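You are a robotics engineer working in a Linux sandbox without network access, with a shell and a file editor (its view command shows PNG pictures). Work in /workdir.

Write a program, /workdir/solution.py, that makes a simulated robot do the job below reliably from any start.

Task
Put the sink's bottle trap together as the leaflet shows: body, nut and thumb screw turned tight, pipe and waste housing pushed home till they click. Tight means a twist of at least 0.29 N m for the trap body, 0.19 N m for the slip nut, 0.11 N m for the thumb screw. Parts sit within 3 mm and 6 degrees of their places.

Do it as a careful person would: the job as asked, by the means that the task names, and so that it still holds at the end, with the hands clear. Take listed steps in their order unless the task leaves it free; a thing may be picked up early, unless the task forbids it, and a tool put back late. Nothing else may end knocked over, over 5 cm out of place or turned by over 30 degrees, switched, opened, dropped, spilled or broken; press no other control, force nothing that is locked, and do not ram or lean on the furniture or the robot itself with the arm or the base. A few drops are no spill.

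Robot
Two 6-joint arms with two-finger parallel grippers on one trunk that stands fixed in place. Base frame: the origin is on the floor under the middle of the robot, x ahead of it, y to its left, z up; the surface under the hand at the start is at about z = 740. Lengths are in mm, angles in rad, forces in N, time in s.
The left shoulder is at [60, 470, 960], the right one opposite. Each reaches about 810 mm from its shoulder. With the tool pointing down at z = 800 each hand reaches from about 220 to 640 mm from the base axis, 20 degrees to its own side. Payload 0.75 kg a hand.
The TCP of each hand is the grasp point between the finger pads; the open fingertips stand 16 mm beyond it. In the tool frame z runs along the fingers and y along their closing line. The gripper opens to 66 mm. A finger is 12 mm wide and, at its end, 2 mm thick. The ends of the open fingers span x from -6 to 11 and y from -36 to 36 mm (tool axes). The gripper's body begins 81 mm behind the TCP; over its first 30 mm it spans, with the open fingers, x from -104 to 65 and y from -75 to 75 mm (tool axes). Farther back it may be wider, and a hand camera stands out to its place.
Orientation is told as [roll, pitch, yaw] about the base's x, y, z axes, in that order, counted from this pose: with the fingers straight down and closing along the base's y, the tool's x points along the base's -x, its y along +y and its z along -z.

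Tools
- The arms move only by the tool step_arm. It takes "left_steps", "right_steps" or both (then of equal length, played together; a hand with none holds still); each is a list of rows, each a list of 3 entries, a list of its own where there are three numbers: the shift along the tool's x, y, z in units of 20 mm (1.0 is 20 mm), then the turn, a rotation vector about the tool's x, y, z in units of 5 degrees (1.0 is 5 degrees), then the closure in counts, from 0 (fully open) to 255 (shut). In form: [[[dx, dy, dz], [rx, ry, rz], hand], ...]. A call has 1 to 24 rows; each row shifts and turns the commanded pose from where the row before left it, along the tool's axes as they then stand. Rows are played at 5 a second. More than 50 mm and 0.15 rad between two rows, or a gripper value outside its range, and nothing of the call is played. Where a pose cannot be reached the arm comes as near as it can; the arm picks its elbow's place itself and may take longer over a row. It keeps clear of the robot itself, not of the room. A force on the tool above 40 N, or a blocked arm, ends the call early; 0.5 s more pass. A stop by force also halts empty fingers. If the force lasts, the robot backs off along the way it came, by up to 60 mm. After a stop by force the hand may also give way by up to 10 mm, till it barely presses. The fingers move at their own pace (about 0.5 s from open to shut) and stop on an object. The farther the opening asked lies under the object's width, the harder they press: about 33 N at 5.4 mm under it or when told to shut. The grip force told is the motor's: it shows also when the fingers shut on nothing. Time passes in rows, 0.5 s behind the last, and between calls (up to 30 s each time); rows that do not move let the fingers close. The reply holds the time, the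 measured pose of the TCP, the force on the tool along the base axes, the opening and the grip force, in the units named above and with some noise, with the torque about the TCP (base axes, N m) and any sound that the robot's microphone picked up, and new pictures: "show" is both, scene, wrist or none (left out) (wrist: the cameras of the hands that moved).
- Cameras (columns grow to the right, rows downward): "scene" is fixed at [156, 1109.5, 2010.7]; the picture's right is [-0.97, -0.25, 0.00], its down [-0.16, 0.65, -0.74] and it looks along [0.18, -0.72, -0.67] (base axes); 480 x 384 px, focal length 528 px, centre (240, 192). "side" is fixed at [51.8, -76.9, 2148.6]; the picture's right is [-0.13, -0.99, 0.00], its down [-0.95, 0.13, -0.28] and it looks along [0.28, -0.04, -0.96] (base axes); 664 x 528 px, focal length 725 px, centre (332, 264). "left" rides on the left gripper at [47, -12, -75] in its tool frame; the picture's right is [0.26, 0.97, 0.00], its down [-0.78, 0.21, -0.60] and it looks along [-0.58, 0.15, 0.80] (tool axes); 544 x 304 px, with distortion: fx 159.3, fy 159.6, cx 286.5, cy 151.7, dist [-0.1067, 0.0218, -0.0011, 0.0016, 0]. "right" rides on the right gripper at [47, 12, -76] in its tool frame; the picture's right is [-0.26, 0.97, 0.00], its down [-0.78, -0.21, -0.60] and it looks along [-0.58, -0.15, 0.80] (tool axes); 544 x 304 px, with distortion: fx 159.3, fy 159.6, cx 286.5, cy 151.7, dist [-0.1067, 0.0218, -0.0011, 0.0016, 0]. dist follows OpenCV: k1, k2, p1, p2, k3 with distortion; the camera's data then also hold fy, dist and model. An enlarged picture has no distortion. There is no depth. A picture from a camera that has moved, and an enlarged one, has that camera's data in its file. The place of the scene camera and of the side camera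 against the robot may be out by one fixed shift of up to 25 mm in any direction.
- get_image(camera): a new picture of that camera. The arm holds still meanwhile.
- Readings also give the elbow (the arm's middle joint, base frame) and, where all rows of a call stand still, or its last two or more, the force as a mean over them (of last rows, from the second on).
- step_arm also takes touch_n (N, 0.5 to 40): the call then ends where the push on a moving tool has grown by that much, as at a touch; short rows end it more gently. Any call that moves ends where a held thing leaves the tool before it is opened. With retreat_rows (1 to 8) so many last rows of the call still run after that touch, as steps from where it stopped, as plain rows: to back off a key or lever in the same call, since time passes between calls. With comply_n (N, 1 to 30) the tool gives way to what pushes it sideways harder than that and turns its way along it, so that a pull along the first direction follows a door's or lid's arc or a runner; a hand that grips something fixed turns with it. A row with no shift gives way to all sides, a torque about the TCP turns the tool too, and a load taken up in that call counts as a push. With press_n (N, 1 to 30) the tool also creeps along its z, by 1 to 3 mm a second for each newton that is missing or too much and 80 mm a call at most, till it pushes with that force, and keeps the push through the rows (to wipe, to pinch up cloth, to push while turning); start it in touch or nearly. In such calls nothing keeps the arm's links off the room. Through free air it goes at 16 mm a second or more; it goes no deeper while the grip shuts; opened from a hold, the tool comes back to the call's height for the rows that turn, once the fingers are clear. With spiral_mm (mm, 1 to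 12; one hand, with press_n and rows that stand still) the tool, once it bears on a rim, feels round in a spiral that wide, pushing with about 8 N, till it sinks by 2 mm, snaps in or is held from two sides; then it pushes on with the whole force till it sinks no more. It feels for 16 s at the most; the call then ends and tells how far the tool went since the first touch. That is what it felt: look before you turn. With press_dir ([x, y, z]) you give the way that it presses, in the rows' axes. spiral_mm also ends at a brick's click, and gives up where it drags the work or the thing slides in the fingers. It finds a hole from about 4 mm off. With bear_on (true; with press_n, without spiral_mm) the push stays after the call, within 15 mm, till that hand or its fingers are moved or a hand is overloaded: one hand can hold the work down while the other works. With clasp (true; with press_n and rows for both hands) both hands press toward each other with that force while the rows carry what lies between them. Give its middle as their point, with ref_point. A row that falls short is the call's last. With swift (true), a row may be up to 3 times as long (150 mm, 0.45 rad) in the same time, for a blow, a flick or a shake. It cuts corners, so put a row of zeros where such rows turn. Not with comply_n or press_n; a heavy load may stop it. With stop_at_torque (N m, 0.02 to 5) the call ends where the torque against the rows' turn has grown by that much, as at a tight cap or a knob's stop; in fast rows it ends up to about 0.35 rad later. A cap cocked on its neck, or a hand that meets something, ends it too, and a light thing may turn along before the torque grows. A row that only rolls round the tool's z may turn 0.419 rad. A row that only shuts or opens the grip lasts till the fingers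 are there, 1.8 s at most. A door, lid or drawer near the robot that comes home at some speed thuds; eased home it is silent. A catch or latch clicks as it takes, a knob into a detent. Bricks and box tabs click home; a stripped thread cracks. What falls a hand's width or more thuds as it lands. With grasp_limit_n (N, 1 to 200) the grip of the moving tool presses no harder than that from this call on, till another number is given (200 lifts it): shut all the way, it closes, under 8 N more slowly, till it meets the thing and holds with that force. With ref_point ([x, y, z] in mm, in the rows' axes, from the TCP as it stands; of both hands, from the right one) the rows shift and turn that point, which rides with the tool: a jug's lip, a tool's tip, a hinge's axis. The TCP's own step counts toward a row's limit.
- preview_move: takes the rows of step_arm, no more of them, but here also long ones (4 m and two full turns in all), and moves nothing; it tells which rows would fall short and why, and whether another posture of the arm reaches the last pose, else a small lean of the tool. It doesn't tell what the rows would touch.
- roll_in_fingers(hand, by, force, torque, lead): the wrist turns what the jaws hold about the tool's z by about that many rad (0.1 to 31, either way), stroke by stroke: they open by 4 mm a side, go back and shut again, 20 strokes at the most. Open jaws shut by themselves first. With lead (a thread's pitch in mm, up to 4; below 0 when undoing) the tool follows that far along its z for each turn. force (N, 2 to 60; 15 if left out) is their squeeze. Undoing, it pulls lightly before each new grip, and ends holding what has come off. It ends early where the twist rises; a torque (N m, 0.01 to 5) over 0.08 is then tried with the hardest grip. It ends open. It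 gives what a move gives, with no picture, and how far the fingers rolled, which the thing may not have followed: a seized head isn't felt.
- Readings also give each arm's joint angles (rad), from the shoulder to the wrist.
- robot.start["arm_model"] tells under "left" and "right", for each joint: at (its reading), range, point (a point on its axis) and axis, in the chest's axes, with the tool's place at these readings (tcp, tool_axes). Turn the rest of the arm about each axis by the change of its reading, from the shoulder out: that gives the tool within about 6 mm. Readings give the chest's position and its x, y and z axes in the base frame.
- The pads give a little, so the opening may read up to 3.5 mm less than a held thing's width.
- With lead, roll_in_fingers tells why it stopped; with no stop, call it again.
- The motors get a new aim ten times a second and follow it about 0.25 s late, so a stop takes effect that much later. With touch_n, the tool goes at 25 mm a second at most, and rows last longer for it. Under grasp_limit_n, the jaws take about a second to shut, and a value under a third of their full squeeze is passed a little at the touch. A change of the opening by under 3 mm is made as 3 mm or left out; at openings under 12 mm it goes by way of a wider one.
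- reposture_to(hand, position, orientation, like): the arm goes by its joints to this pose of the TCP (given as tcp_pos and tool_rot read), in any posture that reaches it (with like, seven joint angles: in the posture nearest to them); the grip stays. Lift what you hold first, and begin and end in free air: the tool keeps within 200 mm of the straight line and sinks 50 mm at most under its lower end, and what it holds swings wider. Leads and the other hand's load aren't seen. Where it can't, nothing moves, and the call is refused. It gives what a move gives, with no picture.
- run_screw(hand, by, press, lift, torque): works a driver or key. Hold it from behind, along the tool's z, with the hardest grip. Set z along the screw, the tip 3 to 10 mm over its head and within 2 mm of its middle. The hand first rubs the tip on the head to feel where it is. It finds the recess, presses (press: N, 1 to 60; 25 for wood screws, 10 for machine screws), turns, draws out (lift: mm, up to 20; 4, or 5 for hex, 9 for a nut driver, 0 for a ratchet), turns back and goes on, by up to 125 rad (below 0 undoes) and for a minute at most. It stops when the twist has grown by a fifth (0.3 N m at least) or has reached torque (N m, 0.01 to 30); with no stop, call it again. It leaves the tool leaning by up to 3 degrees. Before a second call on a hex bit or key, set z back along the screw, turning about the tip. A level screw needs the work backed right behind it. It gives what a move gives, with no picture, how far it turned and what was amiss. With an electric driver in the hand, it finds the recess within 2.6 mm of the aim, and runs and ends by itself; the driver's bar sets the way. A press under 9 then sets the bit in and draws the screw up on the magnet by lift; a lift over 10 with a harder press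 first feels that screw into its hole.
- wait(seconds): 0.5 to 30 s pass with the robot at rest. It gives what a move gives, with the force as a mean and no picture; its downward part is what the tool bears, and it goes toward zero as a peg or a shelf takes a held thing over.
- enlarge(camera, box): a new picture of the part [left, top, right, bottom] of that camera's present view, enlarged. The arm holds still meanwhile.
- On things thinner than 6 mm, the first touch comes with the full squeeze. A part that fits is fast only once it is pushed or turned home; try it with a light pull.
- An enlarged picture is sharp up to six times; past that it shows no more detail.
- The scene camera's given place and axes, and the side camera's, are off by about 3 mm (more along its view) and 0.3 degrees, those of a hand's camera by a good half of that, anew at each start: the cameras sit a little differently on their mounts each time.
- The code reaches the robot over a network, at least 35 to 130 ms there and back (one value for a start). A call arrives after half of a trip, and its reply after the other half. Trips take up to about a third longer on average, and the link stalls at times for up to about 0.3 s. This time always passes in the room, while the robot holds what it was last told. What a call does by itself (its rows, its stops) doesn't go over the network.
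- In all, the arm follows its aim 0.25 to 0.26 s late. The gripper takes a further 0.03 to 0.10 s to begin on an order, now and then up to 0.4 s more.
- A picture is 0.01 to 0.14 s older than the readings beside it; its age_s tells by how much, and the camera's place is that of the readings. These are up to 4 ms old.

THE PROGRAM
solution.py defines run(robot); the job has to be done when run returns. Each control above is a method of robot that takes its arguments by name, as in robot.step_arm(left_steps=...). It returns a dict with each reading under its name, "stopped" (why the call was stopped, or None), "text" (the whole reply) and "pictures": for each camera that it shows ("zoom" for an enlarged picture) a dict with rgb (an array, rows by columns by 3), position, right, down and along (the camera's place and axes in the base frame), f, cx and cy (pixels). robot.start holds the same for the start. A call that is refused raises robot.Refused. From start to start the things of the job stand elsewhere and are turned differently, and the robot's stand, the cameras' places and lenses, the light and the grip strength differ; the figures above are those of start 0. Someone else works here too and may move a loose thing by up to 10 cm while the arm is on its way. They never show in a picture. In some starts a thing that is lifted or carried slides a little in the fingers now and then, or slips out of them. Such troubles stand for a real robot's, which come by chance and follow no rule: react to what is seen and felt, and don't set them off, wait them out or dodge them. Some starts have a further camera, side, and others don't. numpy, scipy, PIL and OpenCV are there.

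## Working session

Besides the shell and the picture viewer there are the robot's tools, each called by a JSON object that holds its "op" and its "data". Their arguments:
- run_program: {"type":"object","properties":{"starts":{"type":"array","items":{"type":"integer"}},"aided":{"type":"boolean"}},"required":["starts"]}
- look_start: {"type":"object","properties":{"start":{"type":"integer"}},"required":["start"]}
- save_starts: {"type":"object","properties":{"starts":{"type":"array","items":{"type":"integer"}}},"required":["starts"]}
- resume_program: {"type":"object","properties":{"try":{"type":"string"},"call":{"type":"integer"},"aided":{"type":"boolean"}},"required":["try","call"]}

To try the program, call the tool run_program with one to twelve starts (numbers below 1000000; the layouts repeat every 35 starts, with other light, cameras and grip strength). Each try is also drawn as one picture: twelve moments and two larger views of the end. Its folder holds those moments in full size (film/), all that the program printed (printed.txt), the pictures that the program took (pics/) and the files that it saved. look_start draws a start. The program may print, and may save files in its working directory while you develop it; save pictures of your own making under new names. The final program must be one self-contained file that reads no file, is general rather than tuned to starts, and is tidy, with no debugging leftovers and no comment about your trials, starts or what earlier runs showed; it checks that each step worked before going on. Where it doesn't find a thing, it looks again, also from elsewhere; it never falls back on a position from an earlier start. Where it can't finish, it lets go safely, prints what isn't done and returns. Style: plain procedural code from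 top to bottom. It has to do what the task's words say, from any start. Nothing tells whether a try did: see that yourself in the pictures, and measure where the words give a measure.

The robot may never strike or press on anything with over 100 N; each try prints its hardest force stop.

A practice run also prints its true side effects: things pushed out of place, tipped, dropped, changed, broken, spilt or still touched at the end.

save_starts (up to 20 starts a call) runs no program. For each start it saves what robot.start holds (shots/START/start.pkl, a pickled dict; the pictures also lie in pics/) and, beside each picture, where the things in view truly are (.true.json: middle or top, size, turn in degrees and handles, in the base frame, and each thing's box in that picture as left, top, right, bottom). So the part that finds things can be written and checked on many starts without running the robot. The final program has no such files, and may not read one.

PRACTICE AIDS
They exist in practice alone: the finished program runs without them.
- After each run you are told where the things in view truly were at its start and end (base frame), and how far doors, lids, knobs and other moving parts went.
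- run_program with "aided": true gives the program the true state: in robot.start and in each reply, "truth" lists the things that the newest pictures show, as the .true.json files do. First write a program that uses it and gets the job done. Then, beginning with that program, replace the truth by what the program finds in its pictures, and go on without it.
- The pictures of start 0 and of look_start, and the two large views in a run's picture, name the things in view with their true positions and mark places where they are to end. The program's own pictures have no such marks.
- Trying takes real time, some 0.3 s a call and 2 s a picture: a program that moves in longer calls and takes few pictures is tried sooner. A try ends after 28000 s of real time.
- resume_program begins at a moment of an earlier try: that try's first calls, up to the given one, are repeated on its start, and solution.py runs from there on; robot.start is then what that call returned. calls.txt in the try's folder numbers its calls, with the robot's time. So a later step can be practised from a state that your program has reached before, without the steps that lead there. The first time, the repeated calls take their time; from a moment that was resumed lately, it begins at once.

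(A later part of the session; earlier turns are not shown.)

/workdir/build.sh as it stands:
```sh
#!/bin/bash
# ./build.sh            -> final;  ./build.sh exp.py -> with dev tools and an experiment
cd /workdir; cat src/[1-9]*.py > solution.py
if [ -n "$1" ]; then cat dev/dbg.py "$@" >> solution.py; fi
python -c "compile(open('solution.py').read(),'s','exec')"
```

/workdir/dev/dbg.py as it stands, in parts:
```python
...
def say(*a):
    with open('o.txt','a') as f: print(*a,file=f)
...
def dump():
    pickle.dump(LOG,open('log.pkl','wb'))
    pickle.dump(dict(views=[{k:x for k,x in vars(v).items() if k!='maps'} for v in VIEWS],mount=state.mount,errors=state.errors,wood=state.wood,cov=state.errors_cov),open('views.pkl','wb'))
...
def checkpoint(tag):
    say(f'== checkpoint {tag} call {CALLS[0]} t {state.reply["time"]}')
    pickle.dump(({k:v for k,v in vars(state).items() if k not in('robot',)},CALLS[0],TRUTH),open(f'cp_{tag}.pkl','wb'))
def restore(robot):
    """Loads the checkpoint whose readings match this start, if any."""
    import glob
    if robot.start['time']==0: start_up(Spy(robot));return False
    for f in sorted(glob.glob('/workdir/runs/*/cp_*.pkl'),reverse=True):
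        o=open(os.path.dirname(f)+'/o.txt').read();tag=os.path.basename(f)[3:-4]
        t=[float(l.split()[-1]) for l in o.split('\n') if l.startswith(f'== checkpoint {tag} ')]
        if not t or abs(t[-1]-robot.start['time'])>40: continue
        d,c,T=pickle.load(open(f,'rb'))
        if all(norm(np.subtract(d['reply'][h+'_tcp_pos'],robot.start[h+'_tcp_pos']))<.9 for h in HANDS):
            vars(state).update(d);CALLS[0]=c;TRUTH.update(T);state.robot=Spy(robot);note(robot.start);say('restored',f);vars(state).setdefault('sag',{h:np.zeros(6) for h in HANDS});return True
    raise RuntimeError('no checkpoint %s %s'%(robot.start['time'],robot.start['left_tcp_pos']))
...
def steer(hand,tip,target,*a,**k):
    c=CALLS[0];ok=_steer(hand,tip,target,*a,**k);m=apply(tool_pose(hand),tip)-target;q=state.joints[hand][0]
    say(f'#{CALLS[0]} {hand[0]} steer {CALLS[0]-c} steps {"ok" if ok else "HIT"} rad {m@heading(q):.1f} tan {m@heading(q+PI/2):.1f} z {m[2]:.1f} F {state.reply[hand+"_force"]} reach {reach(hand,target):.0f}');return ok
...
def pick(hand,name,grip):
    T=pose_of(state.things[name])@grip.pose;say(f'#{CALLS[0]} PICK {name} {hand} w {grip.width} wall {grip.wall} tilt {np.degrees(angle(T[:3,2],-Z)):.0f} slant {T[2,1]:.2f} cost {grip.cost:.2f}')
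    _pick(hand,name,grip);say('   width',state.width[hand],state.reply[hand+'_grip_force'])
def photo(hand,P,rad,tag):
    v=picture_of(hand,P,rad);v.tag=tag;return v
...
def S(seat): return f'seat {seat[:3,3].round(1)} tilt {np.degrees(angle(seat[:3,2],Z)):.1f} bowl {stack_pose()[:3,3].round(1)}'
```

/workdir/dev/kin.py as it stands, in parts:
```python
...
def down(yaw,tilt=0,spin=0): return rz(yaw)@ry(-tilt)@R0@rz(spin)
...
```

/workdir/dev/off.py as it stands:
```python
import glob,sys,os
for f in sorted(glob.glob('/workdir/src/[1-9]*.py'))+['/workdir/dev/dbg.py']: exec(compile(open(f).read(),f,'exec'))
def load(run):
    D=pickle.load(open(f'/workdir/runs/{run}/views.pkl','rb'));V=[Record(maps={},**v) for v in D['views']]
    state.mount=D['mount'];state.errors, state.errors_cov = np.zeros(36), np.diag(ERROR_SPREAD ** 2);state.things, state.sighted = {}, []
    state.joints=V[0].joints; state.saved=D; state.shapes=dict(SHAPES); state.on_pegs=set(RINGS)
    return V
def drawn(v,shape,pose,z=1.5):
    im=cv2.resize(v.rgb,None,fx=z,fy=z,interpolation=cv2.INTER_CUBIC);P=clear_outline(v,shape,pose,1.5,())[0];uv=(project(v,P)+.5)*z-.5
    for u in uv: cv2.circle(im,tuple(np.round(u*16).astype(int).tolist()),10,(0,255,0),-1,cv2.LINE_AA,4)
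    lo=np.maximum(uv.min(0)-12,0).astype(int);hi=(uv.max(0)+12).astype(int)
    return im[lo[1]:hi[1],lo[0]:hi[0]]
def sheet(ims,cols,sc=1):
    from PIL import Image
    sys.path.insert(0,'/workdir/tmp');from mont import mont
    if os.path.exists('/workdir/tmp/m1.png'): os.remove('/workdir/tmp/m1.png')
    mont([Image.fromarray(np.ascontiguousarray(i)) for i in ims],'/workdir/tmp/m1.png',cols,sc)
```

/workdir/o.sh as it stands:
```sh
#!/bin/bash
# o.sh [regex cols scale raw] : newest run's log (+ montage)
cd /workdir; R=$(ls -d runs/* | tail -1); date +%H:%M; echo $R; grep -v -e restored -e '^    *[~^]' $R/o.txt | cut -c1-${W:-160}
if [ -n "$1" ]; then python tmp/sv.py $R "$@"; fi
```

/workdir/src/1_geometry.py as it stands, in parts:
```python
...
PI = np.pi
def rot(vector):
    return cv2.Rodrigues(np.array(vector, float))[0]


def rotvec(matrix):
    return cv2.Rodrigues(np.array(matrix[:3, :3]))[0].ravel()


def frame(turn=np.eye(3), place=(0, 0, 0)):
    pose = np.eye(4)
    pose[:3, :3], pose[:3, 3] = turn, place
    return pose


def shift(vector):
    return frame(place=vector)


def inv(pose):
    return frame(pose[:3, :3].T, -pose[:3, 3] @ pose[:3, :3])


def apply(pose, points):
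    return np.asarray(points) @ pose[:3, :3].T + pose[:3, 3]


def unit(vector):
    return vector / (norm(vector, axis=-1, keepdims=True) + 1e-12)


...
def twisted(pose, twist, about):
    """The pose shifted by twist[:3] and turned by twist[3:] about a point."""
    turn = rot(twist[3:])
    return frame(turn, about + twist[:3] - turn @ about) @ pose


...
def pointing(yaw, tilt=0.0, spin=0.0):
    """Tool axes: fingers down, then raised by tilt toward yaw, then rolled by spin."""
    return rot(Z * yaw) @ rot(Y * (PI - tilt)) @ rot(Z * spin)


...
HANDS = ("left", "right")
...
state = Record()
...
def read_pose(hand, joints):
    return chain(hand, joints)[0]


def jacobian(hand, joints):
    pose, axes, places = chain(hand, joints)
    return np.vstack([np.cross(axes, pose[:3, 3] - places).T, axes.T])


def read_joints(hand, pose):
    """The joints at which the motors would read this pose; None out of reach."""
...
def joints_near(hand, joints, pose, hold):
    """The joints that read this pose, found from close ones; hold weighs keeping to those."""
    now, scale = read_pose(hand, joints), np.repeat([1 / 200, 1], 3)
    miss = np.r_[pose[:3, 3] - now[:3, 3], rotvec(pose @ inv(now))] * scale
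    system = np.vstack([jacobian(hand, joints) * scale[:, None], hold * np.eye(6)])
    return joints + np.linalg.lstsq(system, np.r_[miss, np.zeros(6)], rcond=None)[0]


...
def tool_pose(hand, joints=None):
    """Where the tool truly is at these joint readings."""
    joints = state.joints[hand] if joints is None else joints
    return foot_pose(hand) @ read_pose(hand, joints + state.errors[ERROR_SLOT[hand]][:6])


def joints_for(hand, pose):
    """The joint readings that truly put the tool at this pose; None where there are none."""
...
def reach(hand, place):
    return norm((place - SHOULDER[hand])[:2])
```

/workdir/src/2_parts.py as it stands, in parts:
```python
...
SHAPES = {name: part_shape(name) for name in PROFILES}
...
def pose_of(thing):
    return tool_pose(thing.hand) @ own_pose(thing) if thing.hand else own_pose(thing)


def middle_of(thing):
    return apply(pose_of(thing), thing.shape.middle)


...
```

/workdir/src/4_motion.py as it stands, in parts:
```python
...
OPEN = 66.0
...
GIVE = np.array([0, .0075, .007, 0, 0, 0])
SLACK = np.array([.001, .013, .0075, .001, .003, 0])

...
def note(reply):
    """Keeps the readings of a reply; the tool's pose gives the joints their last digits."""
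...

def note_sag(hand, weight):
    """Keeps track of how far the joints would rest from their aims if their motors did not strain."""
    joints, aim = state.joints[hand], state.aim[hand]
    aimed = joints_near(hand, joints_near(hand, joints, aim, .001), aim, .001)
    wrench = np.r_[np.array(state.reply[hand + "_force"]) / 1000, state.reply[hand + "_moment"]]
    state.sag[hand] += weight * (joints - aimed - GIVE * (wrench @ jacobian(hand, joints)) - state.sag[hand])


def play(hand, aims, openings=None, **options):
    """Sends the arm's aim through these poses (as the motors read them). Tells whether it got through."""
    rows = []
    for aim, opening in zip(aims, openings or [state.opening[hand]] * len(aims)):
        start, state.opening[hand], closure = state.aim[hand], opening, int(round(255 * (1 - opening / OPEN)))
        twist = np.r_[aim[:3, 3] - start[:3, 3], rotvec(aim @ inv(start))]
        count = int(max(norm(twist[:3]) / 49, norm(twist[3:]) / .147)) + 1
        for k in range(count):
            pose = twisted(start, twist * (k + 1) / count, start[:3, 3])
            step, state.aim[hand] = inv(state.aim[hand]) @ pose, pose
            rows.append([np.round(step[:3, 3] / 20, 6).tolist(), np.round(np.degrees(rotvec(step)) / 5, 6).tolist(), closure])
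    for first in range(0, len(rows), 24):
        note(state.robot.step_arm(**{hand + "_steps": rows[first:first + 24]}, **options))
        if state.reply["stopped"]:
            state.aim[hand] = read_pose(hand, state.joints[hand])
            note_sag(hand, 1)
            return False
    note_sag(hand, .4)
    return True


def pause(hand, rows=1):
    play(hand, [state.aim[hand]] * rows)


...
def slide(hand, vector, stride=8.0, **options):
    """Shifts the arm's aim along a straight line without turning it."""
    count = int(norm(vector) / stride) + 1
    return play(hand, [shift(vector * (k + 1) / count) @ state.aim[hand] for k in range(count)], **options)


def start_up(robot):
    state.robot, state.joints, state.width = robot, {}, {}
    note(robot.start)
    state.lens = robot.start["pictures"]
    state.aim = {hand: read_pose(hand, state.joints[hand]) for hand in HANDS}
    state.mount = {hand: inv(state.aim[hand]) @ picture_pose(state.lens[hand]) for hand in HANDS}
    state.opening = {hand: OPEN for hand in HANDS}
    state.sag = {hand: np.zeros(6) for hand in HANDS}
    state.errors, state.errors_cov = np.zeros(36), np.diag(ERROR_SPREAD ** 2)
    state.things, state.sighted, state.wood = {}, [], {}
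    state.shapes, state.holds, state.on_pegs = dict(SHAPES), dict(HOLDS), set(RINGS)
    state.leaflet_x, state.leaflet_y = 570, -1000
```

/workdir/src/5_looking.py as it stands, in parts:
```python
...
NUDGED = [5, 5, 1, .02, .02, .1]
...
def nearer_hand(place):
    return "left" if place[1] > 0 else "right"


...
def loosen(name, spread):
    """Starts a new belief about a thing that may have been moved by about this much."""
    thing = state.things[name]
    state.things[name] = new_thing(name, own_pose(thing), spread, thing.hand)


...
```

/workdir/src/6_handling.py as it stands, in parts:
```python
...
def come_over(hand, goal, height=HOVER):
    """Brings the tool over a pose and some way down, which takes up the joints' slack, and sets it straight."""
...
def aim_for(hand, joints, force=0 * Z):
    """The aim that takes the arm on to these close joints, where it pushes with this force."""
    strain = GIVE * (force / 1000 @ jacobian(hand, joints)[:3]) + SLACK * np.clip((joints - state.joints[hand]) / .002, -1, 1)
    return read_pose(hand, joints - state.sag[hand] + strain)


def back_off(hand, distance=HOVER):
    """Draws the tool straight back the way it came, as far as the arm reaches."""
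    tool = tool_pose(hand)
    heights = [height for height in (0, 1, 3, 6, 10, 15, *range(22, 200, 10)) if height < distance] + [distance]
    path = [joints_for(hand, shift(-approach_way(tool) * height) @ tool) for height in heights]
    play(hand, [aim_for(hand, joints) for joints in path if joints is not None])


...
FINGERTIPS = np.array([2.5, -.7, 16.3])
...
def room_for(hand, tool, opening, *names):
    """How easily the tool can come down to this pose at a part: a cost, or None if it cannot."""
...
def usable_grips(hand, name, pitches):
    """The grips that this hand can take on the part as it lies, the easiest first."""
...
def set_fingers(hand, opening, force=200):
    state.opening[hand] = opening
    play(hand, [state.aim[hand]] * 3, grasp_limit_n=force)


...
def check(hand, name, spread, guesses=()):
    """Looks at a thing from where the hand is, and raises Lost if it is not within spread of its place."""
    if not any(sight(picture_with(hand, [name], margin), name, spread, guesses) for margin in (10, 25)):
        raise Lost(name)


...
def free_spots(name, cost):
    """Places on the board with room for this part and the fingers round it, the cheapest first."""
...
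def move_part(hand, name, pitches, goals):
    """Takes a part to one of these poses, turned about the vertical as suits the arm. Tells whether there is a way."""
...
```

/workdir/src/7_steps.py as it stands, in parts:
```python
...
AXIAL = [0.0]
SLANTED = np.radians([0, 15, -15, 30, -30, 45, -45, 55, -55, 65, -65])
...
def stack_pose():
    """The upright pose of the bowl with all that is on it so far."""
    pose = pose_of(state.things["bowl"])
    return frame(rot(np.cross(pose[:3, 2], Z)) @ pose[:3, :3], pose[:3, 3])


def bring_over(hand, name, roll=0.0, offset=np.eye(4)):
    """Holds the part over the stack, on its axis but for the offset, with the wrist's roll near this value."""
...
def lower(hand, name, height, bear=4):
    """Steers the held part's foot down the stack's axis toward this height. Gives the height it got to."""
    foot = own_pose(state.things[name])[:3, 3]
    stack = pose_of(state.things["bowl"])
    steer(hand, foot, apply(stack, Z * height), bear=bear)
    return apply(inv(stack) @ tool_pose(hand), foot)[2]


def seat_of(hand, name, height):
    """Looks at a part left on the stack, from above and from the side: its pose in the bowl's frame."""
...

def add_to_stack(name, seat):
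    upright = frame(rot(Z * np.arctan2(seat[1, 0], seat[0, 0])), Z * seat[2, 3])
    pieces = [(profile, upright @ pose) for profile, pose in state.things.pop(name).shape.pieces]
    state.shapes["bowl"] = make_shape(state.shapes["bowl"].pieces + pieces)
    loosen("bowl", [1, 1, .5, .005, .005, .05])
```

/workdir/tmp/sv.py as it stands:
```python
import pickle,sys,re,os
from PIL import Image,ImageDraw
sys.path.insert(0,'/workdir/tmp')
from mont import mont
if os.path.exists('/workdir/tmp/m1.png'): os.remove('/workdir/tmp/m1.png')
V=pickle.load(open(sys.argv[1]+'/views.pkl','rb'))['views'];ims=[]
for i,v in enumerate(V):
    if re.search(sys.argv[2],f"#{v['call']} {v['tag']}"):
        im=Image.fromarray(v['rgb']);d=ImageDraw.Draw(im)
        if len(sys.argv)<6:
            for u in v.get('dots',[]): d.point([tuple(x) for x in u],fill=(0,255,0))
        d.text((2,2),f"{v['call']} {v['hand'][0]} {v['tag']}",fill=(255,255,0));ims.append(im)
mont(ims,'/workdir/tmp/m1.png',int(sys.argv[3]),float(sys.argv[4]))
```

View /workdir/tmp/m1.png

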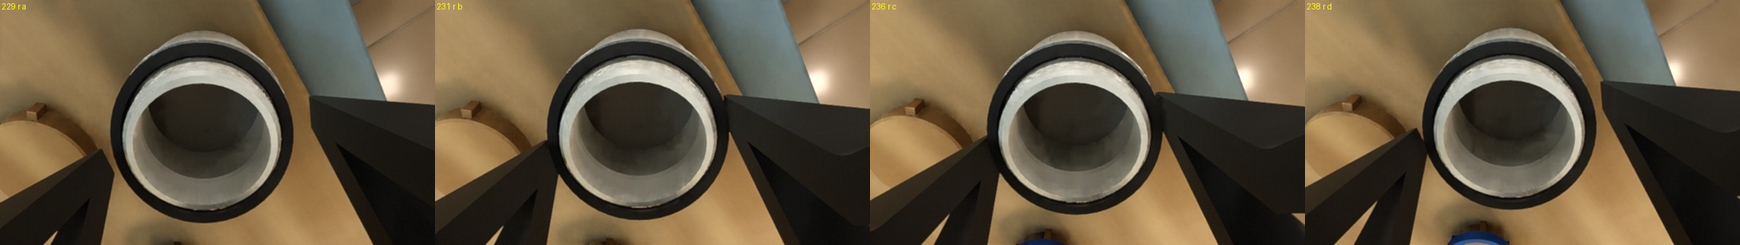

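```bash
cd /workdir && cat > tmp/f2.py <<'E'
exec(open('/workdir/dev/off.py').read())
for R in ['034_start4','035_start0','036_start0','038_start0','039_start0']:
    if not os.path.exists(f'runs/{R}/log.pkl'): continue
    L=pickle.load(open(f'runs/{R}/log.pkl','rb'));D=[]
    for a,l in zip(L,L[1:]):
        h=l['hand'];c=read_joints(h,l['aim'])
        if c is None or a['hand']!=h: continue
        D.append([l['q']-c,np.r_[l['F']/1000,l['M']]@jacobian(h,l['q']),l['q']-a['q']])
    D=np.array(D);print(R,len(D))
    for j in range(6):
        lag,tq,dq=D[:,:,j].T;k=np.polyfit(np.diff(tq),np.diff(lag),1)[0]
        up,dn=dq>.002,dq<-.002
        print(f' q{j+1} give {k*1e3:.1f} res {np.std(np.diff(lag-k*tq))*1e3:.1f} | up lag {np.median(lag[up])*1e3:.1f}+-{np.std(lag[up])*1e3:.1f} tq {np.median(tq[up]):.2f}+-{np.std(tq[up]):.2f} | down lag {np.median(lag[dn])*1e3:.1f}+-{np.std(lag[dn])*1e3:.1f} tq {np.median(tq[dn]):.2f}+-{np.std(tq[dn]):.2f}')
E
OMP_NUM_THREADS=1 python tmp/f2.py; ls runs | tail -5
```

```text
035_start0 55
 q1 give 2.6 res 3.6 | up lag -6.8+-1.5 tq -0.02+-0.28 | down lag 2.1+-0.8 tq 0.53+-0.89
 q2 give 3.2 res 9.1 | up lag 1.3+-4.1 tq -0.18+-1.57 | down lag 30.3+-10.0 tq 0.13+-1.60
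 q3 give 1.0 res 7.1 | up lag -4.6+-7.9 tq -1.59+-1.66 | down lag 6.4+-10.0 tq 3.42+-1.95
 q4 give 4.8 res 2.6 | up lag -13.1+-2.6 tq -0.05+-0.17 | down lag -13.8+-4.4 tq -0.04+-0.13
 q5 give 1.4 res 5.0 | up lag 0.7+-6.6 tq 0.93+-2.24 | down lag -1.5+-5.9 tq -0.34+-1.56
 q6 give 36.6 res 2.3 | up lag -3.5+-3.3 tq -0.07+-0.05 | down lag 4.9+-2.7 tq 0.08+-0.02
036_start0 109
 q1 give 0.3 res 3.5 | up lag -5.7+-2.5 tq -0.15+-0.54 | down lag 2.4+-7.9 tq 0.76+-1.12
 q2 give 4.3 res 15.5 | up lag 3.7+-10.6 tq -0.30+-1.39 | down lag 29.8+-5.0 tq 0.92+-1.25
 q3 give 3.2 res 13.5 | up lag -6.0+-8.7 tq -1.37+-1.92 | down lag 2.6+-18.3 tq 3.12+-1.79
 q4 give 7.5 res 11.2 | up lag -11.3+-4.4 tq -0.07+-0.29 | down lag -13.0+-21.0 tq -0.14+-0.31
 q5 give 2.0 res 11.3 | up lag 0.3+-17.8 tq 0.09+-2.23 | down lag 2.9+-4.3 tq -0.22+-1.47
 q6 give 26.8 res 49.7 | up lag -3.3+-58.9 tq -0.06+-0.03 | down lag 4.2+-4.6 tq 0.04+-0.06
038_start0 23
 q1 give 0.5 res 2.7 | up lag -5.5+-2.4 tq -0.37+-0.25 | down lag 3.3+-1.0 tq -0.54+-1.13
 q2 give 3.8 res 7.2 | up lag nan+-nan tq nan+-nan | down lag 28.6+-5.5 tq 0.18+-1.22
 q3 give 1.8 res 4.8 | up lag -6.7+-2.7 tq -2.06+-1.28 | down lag 5.2+-8.7 tq -0.76+-2.42
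 q4 give 2.2 res 2.3 | up lag -18.6+-1.0 tq 0.07+-0.19 | down lag nan+-nan tq nan+-nan
 q5 give 1.1 res 2.0 | up lag -1.4+-0.0 tq 0.18+-0.00 | down lag 3.6+-3.5 tq -0.93+-1.03
 q6 give 28.5 res 3.1 | up lag nan+-nan tq nan+-nan | down lag 8.5+-2.8 tq 0.02+-0.02
039_start0 20
 q1 give -1.5 res 1.7 | up lag -5.0+-1.8 tq -0.12+-0.11 | down lag 3.4+-0.0 tq -1.54+-0.00
 q2 give 3.5 res 2.9 | up lag 2.5+-2.4 tq -1.54+-0.62 | down lag 23.2+-3.6 tq 1.56+-1.37
 q3 give 4.3 res 6.1 | up lag -5.0+-3.2 tq -1.38+-1.05 | down lag 5.1+-14.4 tq 0.24+-1.63
 q4 give 1.6 res 1.5 | up lag -13.4+-1.3 tq -0.07+-0.31 | down lag nan+-nan tq nan+-nan
 q5 give 0.2 res 3.7 | up lag -8.2+-0.0 tq 0.20+-0.00 | down lag 2.1+-4.4 tq -0.01+-0.67
 q6 give 21.2 res 2.4 | up lag 3.5+-3.8 tq 0.02+-0.04 | down lag 7.1+-0.5 tq 0.04+-0.03
035_start0
036_start0
037_start0
038_start0
039_start0
numpy/_core/fromnumeric.py:3860: RuntimeWarning: Mean of empty slice.
  return _methods._mean(a, axis=axis, dtype=dtype,
numpy/_core/_methods.py:144: RuntimeWarning: invalid value encountered in scalar divide
  ret = ret.dtype.type(ret / rcount)
numpy/_core/_methods.py:222: RuntimeWarning: Degrees of freedom <= 0 for slice
  ret = _var(a, axis=axis, dtype=dtype, out=out, ddof=ddof,
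numpy/_core/_methods.py:180: RuntimeWarning: invalid value encountered in divide
  arrmean = um.true_divide(arrmean, div, out=arrmean,
numpy/_core/_methods.py:214: RuntimeWarning: invalid value encountered in scalar divide
  ret = ret.dtype.type(ret / rcount)
```

```bash
cd /workdir && python - <<'E'
s=open('src/4_motion.py').read()
s=s.replace("SLACK = np.array([.001, .013, .0075, .001, .003, 0])","SLACK = np.array([.004, .013, .0075, .001, .0025, .004])")
a=s.index('def note_sag');b=s.index('def play')
s=s[:a]+'''def note_sag(hand, before, weight):
    """Keeps track of how far the joints would rest from their aims if their motors did not strain."""
    joints, aim = state.joints[hand], state.aim[hand]
    aimed = joints_near(hand, joints_near(hand, joints, aim, .001), aim, .001)
    wrench = np.r_[np.array(state.reply[hand + "_force"]) / 1000, state.reply[hand + "_moment"]]
    sliding = np.clip((joints - before) / .003, -1, 1)
    strain = np.where(GIVE > 0, GIVE * (wrench @ jacobian(hand, joints)), -SLACK * sliding)
    trust = np.where((GIVE > 0) | (weight == 1), weight, weight * sliding ** 2)
    state.sag[hand] += trust * (joints - aimed - strain - state.sag[hand])


'''+s[b:]
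s=s.replace("    rows = []\n    for aim, opening in zip","    rows, before = [], state.joints[hand]\n    for aim, opening in zip")
s=s.replace("note_sag(hand, 1)","note_sag(hand, before, 1)").replace("note_sag(hand, .4)","note_sag(hand, before, .4)")
open('src/4_motion.py','w').write(s)
E
cat > dev/e3.py <<'E'
def ease(hand,pose,n=2):
    play(hand,[aim_for(hand,joints_for(hand,pose))]*n);m=apply(tool_pose(hand),FINGERTIPS)-apply(pose,FINGERTIPS);say('ease',m.round(1),np.degrees(rotvec(tool_pose(hand)@inv(pose))).round(1))
def run(robot):
    try:
        restore(robot);hand='right';name='seal'
        state.things[name]=[t for t in state.sighted if t.name==name][-1];state.shapes['bowl']=SHAPES['bowl'];loosen('bowl',NUDGED)
        lean = pose_of(state.things[name])[:3, 2];high=-unit(lean*[1,1,0])
        tools = [shift(stack_pose()[:3, 3] + Z * 34) @ frame(rot(-.12*np.cross(Z,high))@pointing(np.arctan2(lean[1], lean[0]) + turn)) @ shift(-FINGERTIPS) for turn in (0,PI)]
        state.opening[hand] = OPEN
        come_over(hand, min(tools, key=lambda tool: room_for(hand, tool, OPEN, name, "bowl") or np.inf))
        check(hand, "bowl", NUDGED)
        steer(hand, FINGERTIPS, apply(stack_pose(), Z * 35))
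        P=middle_of(state.things[name])
        set_fingers(hand,53,6)
        T=tool_pose(hand)
        ease(hand,twisted(T,np.r_[2*Z,.15*np.cross(Z,high)],P+25*high+6*Z));photo(hand,P,45,'a')
        ease(hand,shift(2*high)@tool_pose(hand));photo(hand,P,45,'b')
        ease(hand,twisted(T,np.r_[3*high-3*Z,.23*np.cross(Z,high)],P));photo(hand,P,45,'c')
        set_fingers(hand,OPEN);photo(hand,P,45,'d')
        back_off(hand);seat=seat_of(hand,name,30);say(S(seat))
    except Exception: say(traceback.format_exc());print('EXC')
    finally: dump()
E
./build.sh dev/e3.py
```

```text
(no output)
```

{"op": "resume_program", "data": {"try": "038_start0", "call": 214}}

```text
start 0: the program ran to its end; ended at 357 s after 26 calls; force stops 0; side effects: none; picture: runs/040_start0/film.png
truly, at the start (base frame, mm): trap bowl middle [441.0, -137.0, 773.0], turned -108.0 degrees; bowl seal middle [396.0, -16.0, 763.0], turned -90.0 degrees; pipe washer middle [396.0, 74.0, 765.0], turned -90.0 degrees; waste gasket middle [397.0, -276.0, 764.0], turned -90.0 degrees; waste strainer middle [350.0, -445.0, 758.0], turned -138.0 degrees; trap body middle [540.0, -26.0, 777.0], turned 26.0 degrees; slip nut middle [563.0, 165.0, 761.0], turned 123.0 degrees; inlet pipe middle [547.0, -156.0, 770.0], turned 149.0 degrees; waste housing middle [552.0, -381.0, 771.0], turned 104.0 degrees; thumb screw middle [532.0, -473.0, 764.0], turned -20.0 degrees; trap board middle [456.0, -146.0, 754.0], turned -90.0 degrees
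truly, at the end (base frame, mm): trap bowl middle [310.0, -6.0, 773.0], turned -126.0 degrees; bowl seal middle [311.0, -5.0, 786.0], turned -40.0 degrees; pipe washer middle [386.0, 67.0, 765.0], turned -89.0 degrees; waste gasket middle [392.0, -283.0, 764.0], turned -89.0 degrees; waste strainer middle [348.0, -452.0, 758.0], turned -137.0 degrees; trap body middle [533.0, -29.0, 777.0], turned 27.0 degrees; slip nut middle [552.0, 161.0, 761.0], turned 124.0 degrees; inlet pipe middle [541.0, -161.0, 770.0], turned 150.0 degrees; waste housing middle [549.0, -385.0, 771.0], turned 105.0 degrees; thumb screw middle [531.0, -476.0, 764.0], turned -19.0 degrees; trap board middle [450.0, -152.0, 754.0], turned -89.0 degrees
```

```bash
cd /workdir && ./o.sh ' [abcd]$' 4 0.8 raw|grep -v sight; R=$(ls -d runs/*|tail -1); cut -c1-110 $R/moves.txt|tail -8|head -6
```

```text
09:48
runs/040_start0
#227 r steer 9 steps ok rad 0.5 tan -0.0 z 0.5 F [0.3, 1.7, 3.3] reach 528
ease [-0.9 -1.8 -2.7] [-0.1  0.3 -0.1]
ease [-0.7 -2.5 -3. ] [-0.4  0.4  0. ]
ease [-1.4 -2.6 -1.5] [-0.4  0.4 -0.1]
seat [ 0.5  0.8 32. ] tilt 5.1 bowl [308.4  -6.6 752.7]
227  r 1 r529.0 t592.0 z805.1 F 2 1 3.3 Mz -0.06 w 66.0 0.0 q6 -0.19 lag 5 2 -8 -19 3 9 
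228  r 3 r528.1 t591.9 z803.2 F -5 1 3.3 Mz 0.11 w 56.5 6.9 q6 -0.19 lag 4 5 -8 -19 5 9 grasp_limit_n=6 
229  r 3 r527.4 t592.0 z806.0 F -14 -2 1.7 Mz 0.02 w 56.5 7.1 q6 -0.17 lag -6 2 14 -13 -7 0 
231  r 2 r526.8 t592.3 z802.9 F -11 -0 4.3 Mz 0.02 w 56.5 6.7 q6 -0.17 lag -4 -5 7 -14 -4 0 
233  r 2 r531.1 t592.6 z798.0 F -14 -1 7.7 Mz 0.04 w 56.5 6.6 q6 -0.17 lag -7 -12 10 -11 -3 -3 
235  r 3 r529.2 t592.3 z791.1 F -11 -1 1.1 Mz 0.11 w 66.0 0.1 q6 -0.17 lag -7 2 9 -12 -4 -4 grasp_limit_n=200 
```

View /workdir/tmp/m1.png

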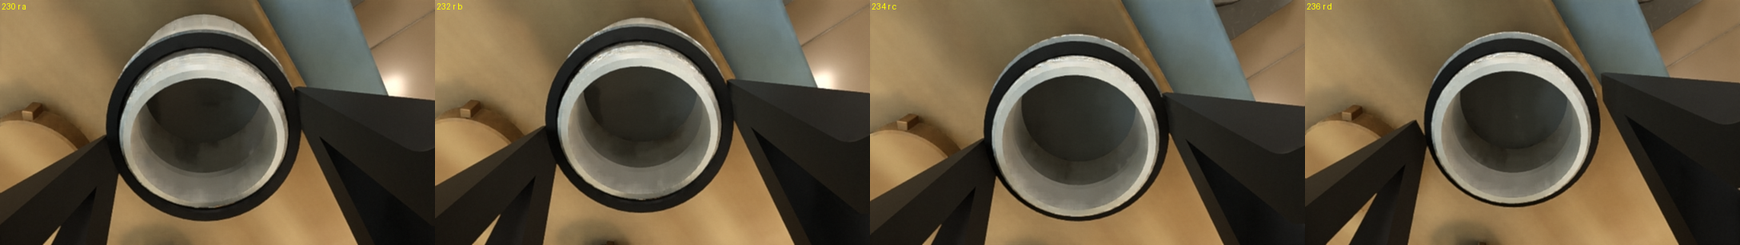

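```bash
cd /workdir && cat > dev/e4.py <<'E'
def run(robot):
    try:
        restore(robot);hand='right'
        come_over(hand,frame(pointing(.8),stack_pose()[:3,3]+130*Z))
        for k in range(3): slide(hand,-3*Z)
        for t in (.5,1,4): state.robot.wait(seconds=t)
        for k in range(2): slide(hand,-3*Z)
        pause(hand,3);pause(hand,3);set_fingers(hand,50);set_fingers(hand,30,3)
        q=read_joints(hand,state.aim[hand])
        for j,steps in ((0,[3]*5+[0]+[-3]*6),(2,[4]*5+[-4]*7)):
            for d in steps:
                q[j]+=d/1e3;play(hand,[read_pose(hand,q)])
    except Exception: say(traceback.format_exc());print('EXC')
    finally: dump()
E
./build.sh dev/e4.py
```

```text
(no output)
```

{"op": "resume_program", "data": {"try": "038_start0", "call": 214}}

```text
start 0: the program ran to its end; ended at 370 s after 39 calls; force stops 0; side effects: none; picture: runs/041_start0/film.png
truly, at the start (base frame, mm): trap bowl middle [441.0, -137.0, 773.0], turned -108.0 degrees; bowl seal middle [396.0, -16.0, 763.0], turned -90.0 degrees; pipe washer middle [396.0, 74.0, 765.0], turned -90.0 degrees; waste gasket middle [397.0, -276.0, 764.0], turned -90.0 degrees; waste strainer middle [350.0, -445.0, 758.0], turned -138.0 degrees; trap body middle [540.0, -26.0, 777.0], turned 26.0 degrees; slip nut middle [563.0, 165.0, 761.0], turned 123.0 degrees; inlet pipe middle [547.0, -156.0, 770.0], turned 149.0 degrees; waste housing middle [552.0, -381.0, 771.0], turned 104.0 degrees; thumb screw middle [532.0, -473.0, 764.0], turned -20.0 degrees; trap board middle [456.0, -146.0, 754.0], turned -90.0 degrees
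truly, at the end (base frame, mm): trap bowl middle [313.0, -5.0, 773.0], turned -126.0 degrees; bowl seal middle [313.0, -6.0, 790.0], turned -40.0 degrees; pipe washer middle [386.0, 67.0, 765.0], turned -89.0 degrees; waste gasket middle [392.0, -283.0, 764.0], turned -89.0 degrees; trap body middle [533.0, -29.0, 777.0], turned 27.0 degrees; slip nut middle [552.0, 161.0, 761.0], turned 124.0 degrees; inlet pipe middle [541.0, -161.0, 770.0], turned 150.0 degrees; waste housing middle [549.0, -385.0, 771.0], turned 105.0 degrees; thumb screw middle [531.0, -477.0, 764.0], turned -19.0 degrees; trap board middle [450.0, -152.0, 754.0], turned -89.0 degrees
```

```bash
cd /workdir && cat > tmp/f3.py <<'E'
exec(open('/workdir/dev/off.py').read())
L=pickle.load(open(sys.argv[1]+'/log.pkl','rb'))
for a,l in zip(L,L[1:]):
    h=l['hand'];c=read_joints(h,l['aim']);c0=read_joints(h,a['aim'])
    print(l['call'],l['n'],f"dt {l['t']-a['t']:.1f}",'cmd',*((c-c0)*1e3).round().astype(int),'| dq',*((l['q']-a['q'])*1e3).round(1),'| lag',*((l['q']-c)*1e3).round().astype(int))
E
python tmp/f3.py $(ls -d runs/*|tail -1)
```

```text
216 3 dt 1.1 cmd 0 8 59 0 -67 2 | dq 0.6 8.3 38.3 -0.1 -63.1 0.9 | lag -3 -3 0 -10 -1 -4
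217 3 dt 1.2 cmd 3 4 2 10 -3 2 | dq 2.8 8.2 0.3 3.8 0.4 4.2 | lag -4 1 -1 -16 2 -2
218 1 dt 0.8 cmd 0 2 7 0 -9 0 | dq 0.8 2.1 0.5 -0.2 -5.6 0.5 | lag -3 1 -8 -16 5 -1
219 1 dt 0.8 cmd 0 2 7 0 -9 0 | dq -0.3 3.1 4.9 0.9 -9.6 -0.1 | lag -4 3 -10 -15 4 -1
220 1 dt 0.7 cmd 0 2 7 0 -9 0 | dq 0.5 0.9 9.7 -0.1 -9.4 1.4 | lag -3 2 -7 -15 4 0
221 0 dt 1.1 cmd 0 0 0 0 0 0 | dq 0.3 0.6 0.3 -0.0 0.4 0.1 | lag -3 2 -7 -15 4 0
222 0 dt 1.6 cmd 0 0 0 0 0 0 | dq 0.0 0.9 -0.4 -0.0 -0.1 0.0 | lag -3 3 -7 -15 4 0
223 0 dt 4.5 cmd 0 0 0 0 0 0 | dq 0.4 0.5 3.1 0.3 -0.6 -0.8 | lag -2 4 -4 -15 3 -1
224 1 dt 0.8 cmd 0 2 7 0 -9 0 | dq -0.2 0.4 2.3 0.4 -8.1 0.5 | lag -3 2 -9 -14 4 0
225 1 dt 0.8 cmd 0 2 6 0 -9 0 | dq -0.1 0.3 11.3 0.0 -11.8 0.2 | lag -3 0 -4 -14 1 0
226 3 dt 1.1 cmd 0 0 0 0 0 0 | dq 0.1 -0.1 1.4 0.0 -0.8 0.0 | lag -3 0 -2 -14 0 0
227 3 dt 1.2 cmd 0 0 0 0 0 0 | dq 0.3 0.5 -0.1 0.3 0.4 0.1 | lag -2 1 -2 -14 0 0
228 3 dt 1.4 cmd 0 0 0 0 0 0 | dq 0.0 0.7 1.8 -0.7 0.2 0.1 | lag -2 2 -1 -15 0 0
229 3 dt 2.1 cmd 0 0 0 0 0 0 | dq 0.4 0.2 1.1 3.8 1.0 -0.2 | lag -2 2 1 -11 1 0
230 1 dt 0.8 cmd 3 0 0 0 0 0 | dq 0.5 0.3 0.0 -1.7 0.4 0.4 | lag -4 2 1 -13 2 0
231 1 dt 0.8 cmd 3 0 0 0 0 0 | dq 2.8 2.8 0.1 0.0 -1.5 2.4 | lag -5 5 1 -13 0 2
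232 1 dt 0.8 cmd 3 0 0 0 0 0 | dq 3.0 0.5 0.0 0.2 -5.5 -0.5 | lag -5 5 1 -12 -5 2
233 1 dt 0.7 cmd 3 0 0 0 0 0 | dq 3.0 -0.2 2.4 0.0 0.2 -0.0 | lag -5 5 3 -12 -5 2
234 1 dt 0.8 cmd 3 0 0 0 0 0 | dq 1.5 0.8 -0.1 -0.6 -0.0 1.8 | lag -6 6 3 -13 -5 4
235 1 dt 0.8 cmd 0 0 0 0 0 0 | dq 0.3 0.1 0.6 -0.1 -0.4 0.2 | lag -6 6 4 -13 -6 4
236 1 dt 0.7 cmd -3 0 0 0 0 0 | dq 0.1 0.2 0.1 0.0 -0.1 0.1 | lag -3 6 4 -13 -6 4
237 1 dt 0.8 cmd -3 0 0 0 0 0 | dq 0.2 -0.0 1.5 0.3 0.5 0.1 | lag 0 6 5 -13 -5 4
238 1 dt 0.8 cmd -3 0 0 0 0 0 | dq -0.0 -0.0 0.6 0.0 -1.1 0.0 | lag 3 6 6 -13 -6 4
239 1 dt 0.8 cmd -3 0 0 0 0 0 | dq -0.1 0.2 -0.3 -0.0 1.1 -2.1 | lag 6 6 6 -13 -5 2
240 1 dt 0.7 cmd -3 0 0 0 0 0 | dq -4.7 -0.1 0.3 0.1 0.2 0.1 | lag 5 6 6 -13 -5 2
241 1 dt 0.8 cmd -3 0 0 0 0 0 | dq -1.3 0.2 -0.4 -0.0 -0.2 -0.6 | lag 6 6 5 -13 -5 2
242 1 dt 0.8 cmd 0 0 4 0 0 0 | dq -1.9 -0.5 5.5 -0.3 1.3 0.0 | lag 4 6 7 -13 -4 2
243 1 dt 0.7 cmd 0 0 4 0 0 0 | dq -0.3 -0.2 -0.4 0.4 3.3 0.8 | lag 4 6 3 -13 -1 2
244 1 dt 0.8 cmd 0 0 4 0 0 0 | dq -0.2 0.3 8.8 -0.3 -7.9 0.0 | lag 4 6 7 -13 -9 2
245 1 dt 0.8 cmd 0 0 4 0 0 0 | dq -0.0 0.5 0.0 0.5 13.4 -0.3 | lag 4 6 3 -12 5 2
246 1 dt 0.8 cmd 0 0 4 0 0 0 | dq 0.3 0.1 0.8 -1.0 -5.7 -0.2 | lag 4 6 0 -13 -1 2
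247 1 dt 0.7 cmd 0 0 -4 0 0 0 | dq -0.0 -0.0 -0.2 0.0 1.2 -0.0 | lag 4 6 4 -13 0 2
248 1 dt 0.8 cmd 0 0 -4 0 0 0 | dq -0.8 -0.1 -3.9 -0.1 -0.5 0.1 | lag 4 6 4 -13 0 2
249 1 dt 0.8 cmd 0 0 -4 0 0 0 | dq -0.3 -0.2 0.4 0.6 -3.2 -0.2 | lag 3 6 9 -13 -3 2
250 1 dt 0.8 cmd 0 0 -4 0 0 0 | dq 0.5 0.2 -6.9 -0.5 10.7 0.1 | lag 4 6 6 -13 7 2
251 1 dt 0.8 cmd 0 0 -4 0 0 0 | dq -0.3 -0.0 -2.5 -0.8 -7.5 0.0 | lag 3 6 7 -14 0 2
252 1 dt 0.8 cmd 0 0 -4 0 0 0 | dq 0.2 -0.0 -5.0 0.1 5.0 0.0 | lag 4 6 6 -14 5 2
253 1 dt 0.8 cmd 0 0 -4 0 0 0 | dq -0.2 -0.0 -1.7 -0.4 -5.0 0.0 | lag 3 6 8 -14 0 2
```

```bash
cd /workdir && cat > tmp/f2.py <<'E'
exec(open('/workdir/dev/off.py').read())
for R in ['035_start0','041_start0']:
    L=pickle.load(open(f'runs/{R}/log.pkl','rb'));D=[]
    for a,l in zip(L,L[1:]):
        h=l['hand'];c=read_joints(h,l['aim'])
        if c is None or a['hand']!=h or l['n']>=24: continue
        J=jacobian(h,l['q']);D.append([l['q']-c,l['F']/1000@J[:3],np.array(l['M'])@J[3:]])
    D=np.array(D);print(R,len(D))
    for j in range(6):
        lag,a,b=D[:,:,j].T;A=np.c_[a,b,a*0+1];k=np.linalg.lstsq(A,lag,rcond=None)[0]
        print(f' q{j+1}',k*1e3,'res',(np.std(lag-A@k)*1e3).round(1),'of',(lag.std()*1e3).round(1),'sd',a.std().round(2),b.std().round(2),(a+b).std().round(2))
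for l in L[8:30:2]: print(l['F'],l['M'],((l['q']-read_joints(h,l['aim']))*1e3).round())
E
OMP_NUM_THREADS=1 python tmp/f2.py
```

```text
035_start0 55
 q1 [ 2.45 14.2  -4.74] res 3.9 of 4.1 sd 0.47 0.06 0.46
 q2 [ 2.78 13.31  6.93] res 10.0 of 10.6 sd 1.6 0.08 1.54
 q3 [  1.26 -11.64  -1.5 ] res 7.7 of 8.5 sd 2.37 0.08 2.32
 q4 [  2.87   6.94 -12.45] res 2.2 of 2.2 sd 0.13 0.05 0.14
 q5 [ 1.1  16.18 -0.08] res 5.7 of 6.0 sd 1.86 0.08 1.82
 q6 [ 0.   51.6   0.38] res 2.6 of 4.1 sd 0.0 0.06 0.06
041_start0 38
 q1 [  6.42 -18.92   0.6 ] res 2.6 of 3.9 sd 0.33 0.06 0.3
 q2 [ 1.89 11.62  5.22] res 1.9 of 2.4 sd 1.08 0.07 1.02
 q3 [  0.99 -18.64   2.12] res 4.4 of 5.2 sd 1.55 0.07 1.5
 q4 [ -2.5   20.11 -13.91] res 0.8 of 1.3 sd 0.13 0.05 0.16
 q5 [ 3.68 32.29 -1.8 ] res 3.1 of 4.0 sd 0.92 0.07 0.87
 q6 [ 0.   14.02  1.52] res 1.6 of 1.8 sd 0.0 0.06 0.06
[0.8 0.8 2.5] [-0.08, -0.01, 0.04] [ -2.   4.  -4. -15.   3.  -1.]
[1.5 1.3 3.5] [-0.08, -0.01, 0.08] [ -3.   0.  -4. -14.   1.  -0.]
[2.  0.8 2.9] [-0.1, 0.0, 0.08] [ -2.   1.  -2. -14.   0.  -0.]
[-1.2 -3.5  1.1] [0.1, -0.02, 0.05] [ -2.   2.   1. -11.   1.  -0.]
[-0.5 -1.8  1.6] [-0.05, 0.06, -0.04] [ -5.   5.   1. -13.   0.   2.]
[1.4 2.1 0.6] [0.06, 0.06, 0.02] [ -5.   5.   3. -12.  -5.   2.]
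[1.6 0.9 1.5] [-0.01, 0.08, 0.05] [ -6.   6.   4. -13.  -6.   4.]
[2.8 6.3 2.2] [-0.05, 0.06, -0.02] [  0.   6.   5. -13.  -5.   4.]
[ 0.  -0.1 -0.1] [0.1, -0.02, -0.12] [  6.   6.   6. -13.  -5.   2.]
[-0.8 -1.2 -0.5] [0.0, 0.03, 0.0] [  6.   6.   5. -13.  -5.   2.]
[-1.5 -1.4  2. ] [0.0, 0.07, 0.03] [  4.   6.   3. -13.  -1.   2.]
```

```bash
cd /workdir && python - <<'E'
s=open('src/4_motion.py').read()
a=s.index('def note_sag');b=s.index('def pause')
s=s[:a]+'''def aim_at(hand, pose):
    """Keeps track of the aim in joint space, and of how far friction makes each joint trail it."""
    before = state.aimed[hand]
    state.aim[hand] = pose
    state.aimed[hand] = joints_near(hand, joints_near(hand, before, pose, .001), pose, .001)
    state.trail[hand] = np.clip(state.trail[hand] + before - state.aimed[hand], -SLACK, SLACK)


def take_over(hand):
    """After a stop the arm aims at where it stands, and how it sags has to be learnt anew."""
    state.aimed[hand], state.aim[hand] = state.joints[hand], read_pose(hand, state.joints[hand])
    state.trail[hand], state.sags[hand] = np.zeros(6), state.sags[hand][-1:]


def play(hand, aims, openings=None, **options):
    """Sends the arm's aim through these poses (as the motors read them). Tells whether it got through."""
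    rows = []
    for aim, opening in zip(aims, openings or [state.opening[hand]] * len(aims)):
        start, state.opening[hand], closure = state.aim[hand], opening, int(round(255 * (1 - opening / OPEN)))
        twist = np.r_[aim[:3, 3] - start[:3, 3], rotvec(aim @ inv(start))]
        count = int(max(norm(twist[:3]) / 49, norm(twist[3:]) / .147)) + 1
        for k in range(count):
            pose = twisted(start, twist * (k + 1) / count, start[:3, 3])
            step = inv(state.aim[hand]) @ pose
            rows.append([np.round(step[:3, 3] / 20, 6).tolist(), np.round(np.degrees(rotvec(step)) / 5, 6).tolist(), closure])
            aim_at(hand, pose)
    for first in range(0, len(rows), 24):
        note(state.robot.step_arm(**{hand + "_steps": rows[first:first + 24]}, **options))
        if state.reply["stopped"]:
            take_over(hand)
            return False
    state.sags[hand] = state.sags[hand][-14:] + [state.joints[hand] - state.aimed[hand] - state.trail[hand]]
    return True


'''+s[b:]
s=s.replace('''    state.aim = {hand: read_pose(hand, state.joints[hand]) for hand in HANDS}
''','''    state.aim, state.aimed, state.trail, state.sags = {}, {}, {}, {hand: [np.zeros(6)] for hand in HANDS}
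    for hand in HANDS:
        take_over(hand)
''').replace("    state.sag = {hand: np.zeros(6) for hand in HANDS}\n","")
open('src/4_motion.py','w').write(s)
s=open('src/6_handling.py').read()
s=s.replace("joints - state.sag[hand] + strain","joints - np.median(state.sags[hand], 0) + strain")
open('src/6_handling.py','w').write(s)
s=open('dev/dbg.py').read()
s=s.replace("vars(state).setdefault('sag',{h:np.zeros(6) for h in HANDS});return True","upgrade();return True")
s+='''def upgrade():
    if not hasattr(state,'sags'):
        state.aimed={h:read_joints(h,state.aim[h]) for h in HANDS};state.trail={h:np.zeros(6) for h in HANDS};state.sags={h:[np.zeros(6)] for h in HANDS}
'''
open('dev/dbg.py','w').write(s)
s=open('src/7_steps.py').read()
s=s.replace('def add_to_stack','''def reach_over(hand, point, turn, yaws, opening, *names):
    """Brings the empty fingers over a point of the stack, at the easiest of these yaws."""
    tools = [frame(rot(turn) @ pointing(yaw), point) @ shift(-FINGERTIPS) for yaw in yaws]
    state.opening[hand] = opening
    come_over(hand, min(tools, key=lambda tool: room_for(hand, tool, opening, *names, "bowl") or np.inf))


def tip_about(hand, turn, point):
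    """Turns the tool about a point of the room."""
    tool = tool_pose(hand)
    play(hand, [state.aim[hand] @ inv(tool) @ twisted(tool, np.r_[0, 0, 0, turn * part], point) for part in (.3, .7, 1)])


def level_ring(hand, name, height):
    """Takes a ring that hangs askew by its sides, tips it level about its high side and pushes it down."""
    lean = pose_of(state.things[name])[:3, 2]
    turn, high = np.cross(lean, Z), unit(Z - lean[2] * lean)
    reach_over(hand, middle_of(state.things[name]), -turn / 2, np.arctan2(lean[1], lean[0]) + np.array([0, PI]), OPEN, name)
    check(hand, name, NUDGED)
    steer(hand, FINGERTIPS, pose_of(state.things[name])[:3, 3])
    set_fingers(hand, 52, 8)
    tip_about(hand, 1.1 * turn, middle_of(state.things[name]) + 25 * high)
    steer(hand, FINGERTIPS, apply(stack_pose(), Z * (height - 2)) + high * [1, 1, 0], bear=7, narrow=30)
    set_fingers(hand, OPEN)
    back_off(hand)


def add_to_stack''')
open('src/7_steps.py','w').write(s)
E
cat > dev/e3.py <<'E'
def run(robot):
    try:
        restore(robot);hand='right';name='seal'
        state.things[name]=[t for t in state.sighted if t.name==name][-1];state.shapes['bowl']=SHAPES['bowl'];loosen('bowl',NUDGED)
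        level_ring(hand,name,30);seat=seat_of(hand,name,30);say(S(seat))
        if seat[2,3]<33:
            add_to_stack(name,seat)
            name='body';hand=nearer_hand(middle_of(state.things[name]));P=middle_of(state.things[name])
            spots=free_spots(name,lambda p:3*max(0,reach(hand,p)-500)+.2*norm(p-P))
            say(spots[0],move_part(hand,name,SLANTED,[shift(p) for p in spots]))
            pick(hand,name,usable_grips(hand,name,AXIAL)[0]);bring_over(hand,name,-2.3)
            say('height',lower(hand,name,36));pause(hand);checkpoint('bodyon')
    except Exception: say(traceback.format_exc());print('EXC')
    finally: dump()
E
./build.sh dev/e3.py
```

```text
(no output)
```

{"op": "resume_program", "data": {"try": "037_start0", "call": 209}}

```text
start 0: the program ran to its end; ended at 360 s after 32 calls; force stops 0; side effects: none; picture: runs/042_start0/film.png
truly, at the start (base frame, mm): trap bowl middle [441.0, -137.0, 773.0], turned -108.0 degrees; bowl seal middle [396.0, -16.0, 763.0], turned -90.0 degrees; pipe washer middle [396.0, 74.0, 765.0], turned -90.0 degrees; waste gasket middle [397.0, -276.0, 764.0], turned -90.0 degrees; waste strainer middle [350.0, -445.0, 758.0], turned -138.0 degrees; trap body middle [540.0, -26.0, 777.0], turned 26.0 degrees; slip nut middle [563.0, 165.0, 761.0], turned 123.0 degrees; inlet pipe middle [547.0, -156.0, 770.0], turned 149.0 degrees; waste housing middle [552.0, -381.0, 771.0], turned 104.0 degrees; thumb screw middle [532.0, -473.0, 764.0], turned -20.0 degrees; trap board middle [456.0, -146.0, 754.0], turned -90.0 degrees
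truly, at the end (base frame, mm): trap bowl middle [316.0, -7.0, 773.0], turned -128.0 degrees; bowl seal middle [315.0, -7.0, 790.0], turned -43.0 degrees; pipe washer middle [386.0, 67.0, 765.0], turned -89.0 degrees; waste gasket middle [392.0, -283.0, 764.0], turned -89.0 degrees; waste strainer middle [348.0, -452.0, 758.0], turned -137.0 degrees; trap body middle [533.0, -29.0, 777.0], turned 27.0 degrees; slip nut middle [552.0, 161.0, 761.0], turned 124.0 degrees; inlet pipe middle [541.0, -161.0, 770.0], turned 150.0 degrees; waste housing middle [549.0, -385.0, 771.0], turned 105.0 degrees; thumb screw middle [531.0, -476.0, 764.0], turned -19.0 degrees; trap board middle [450.0, -152.0, 754.0], turned -89.0 degrees
```

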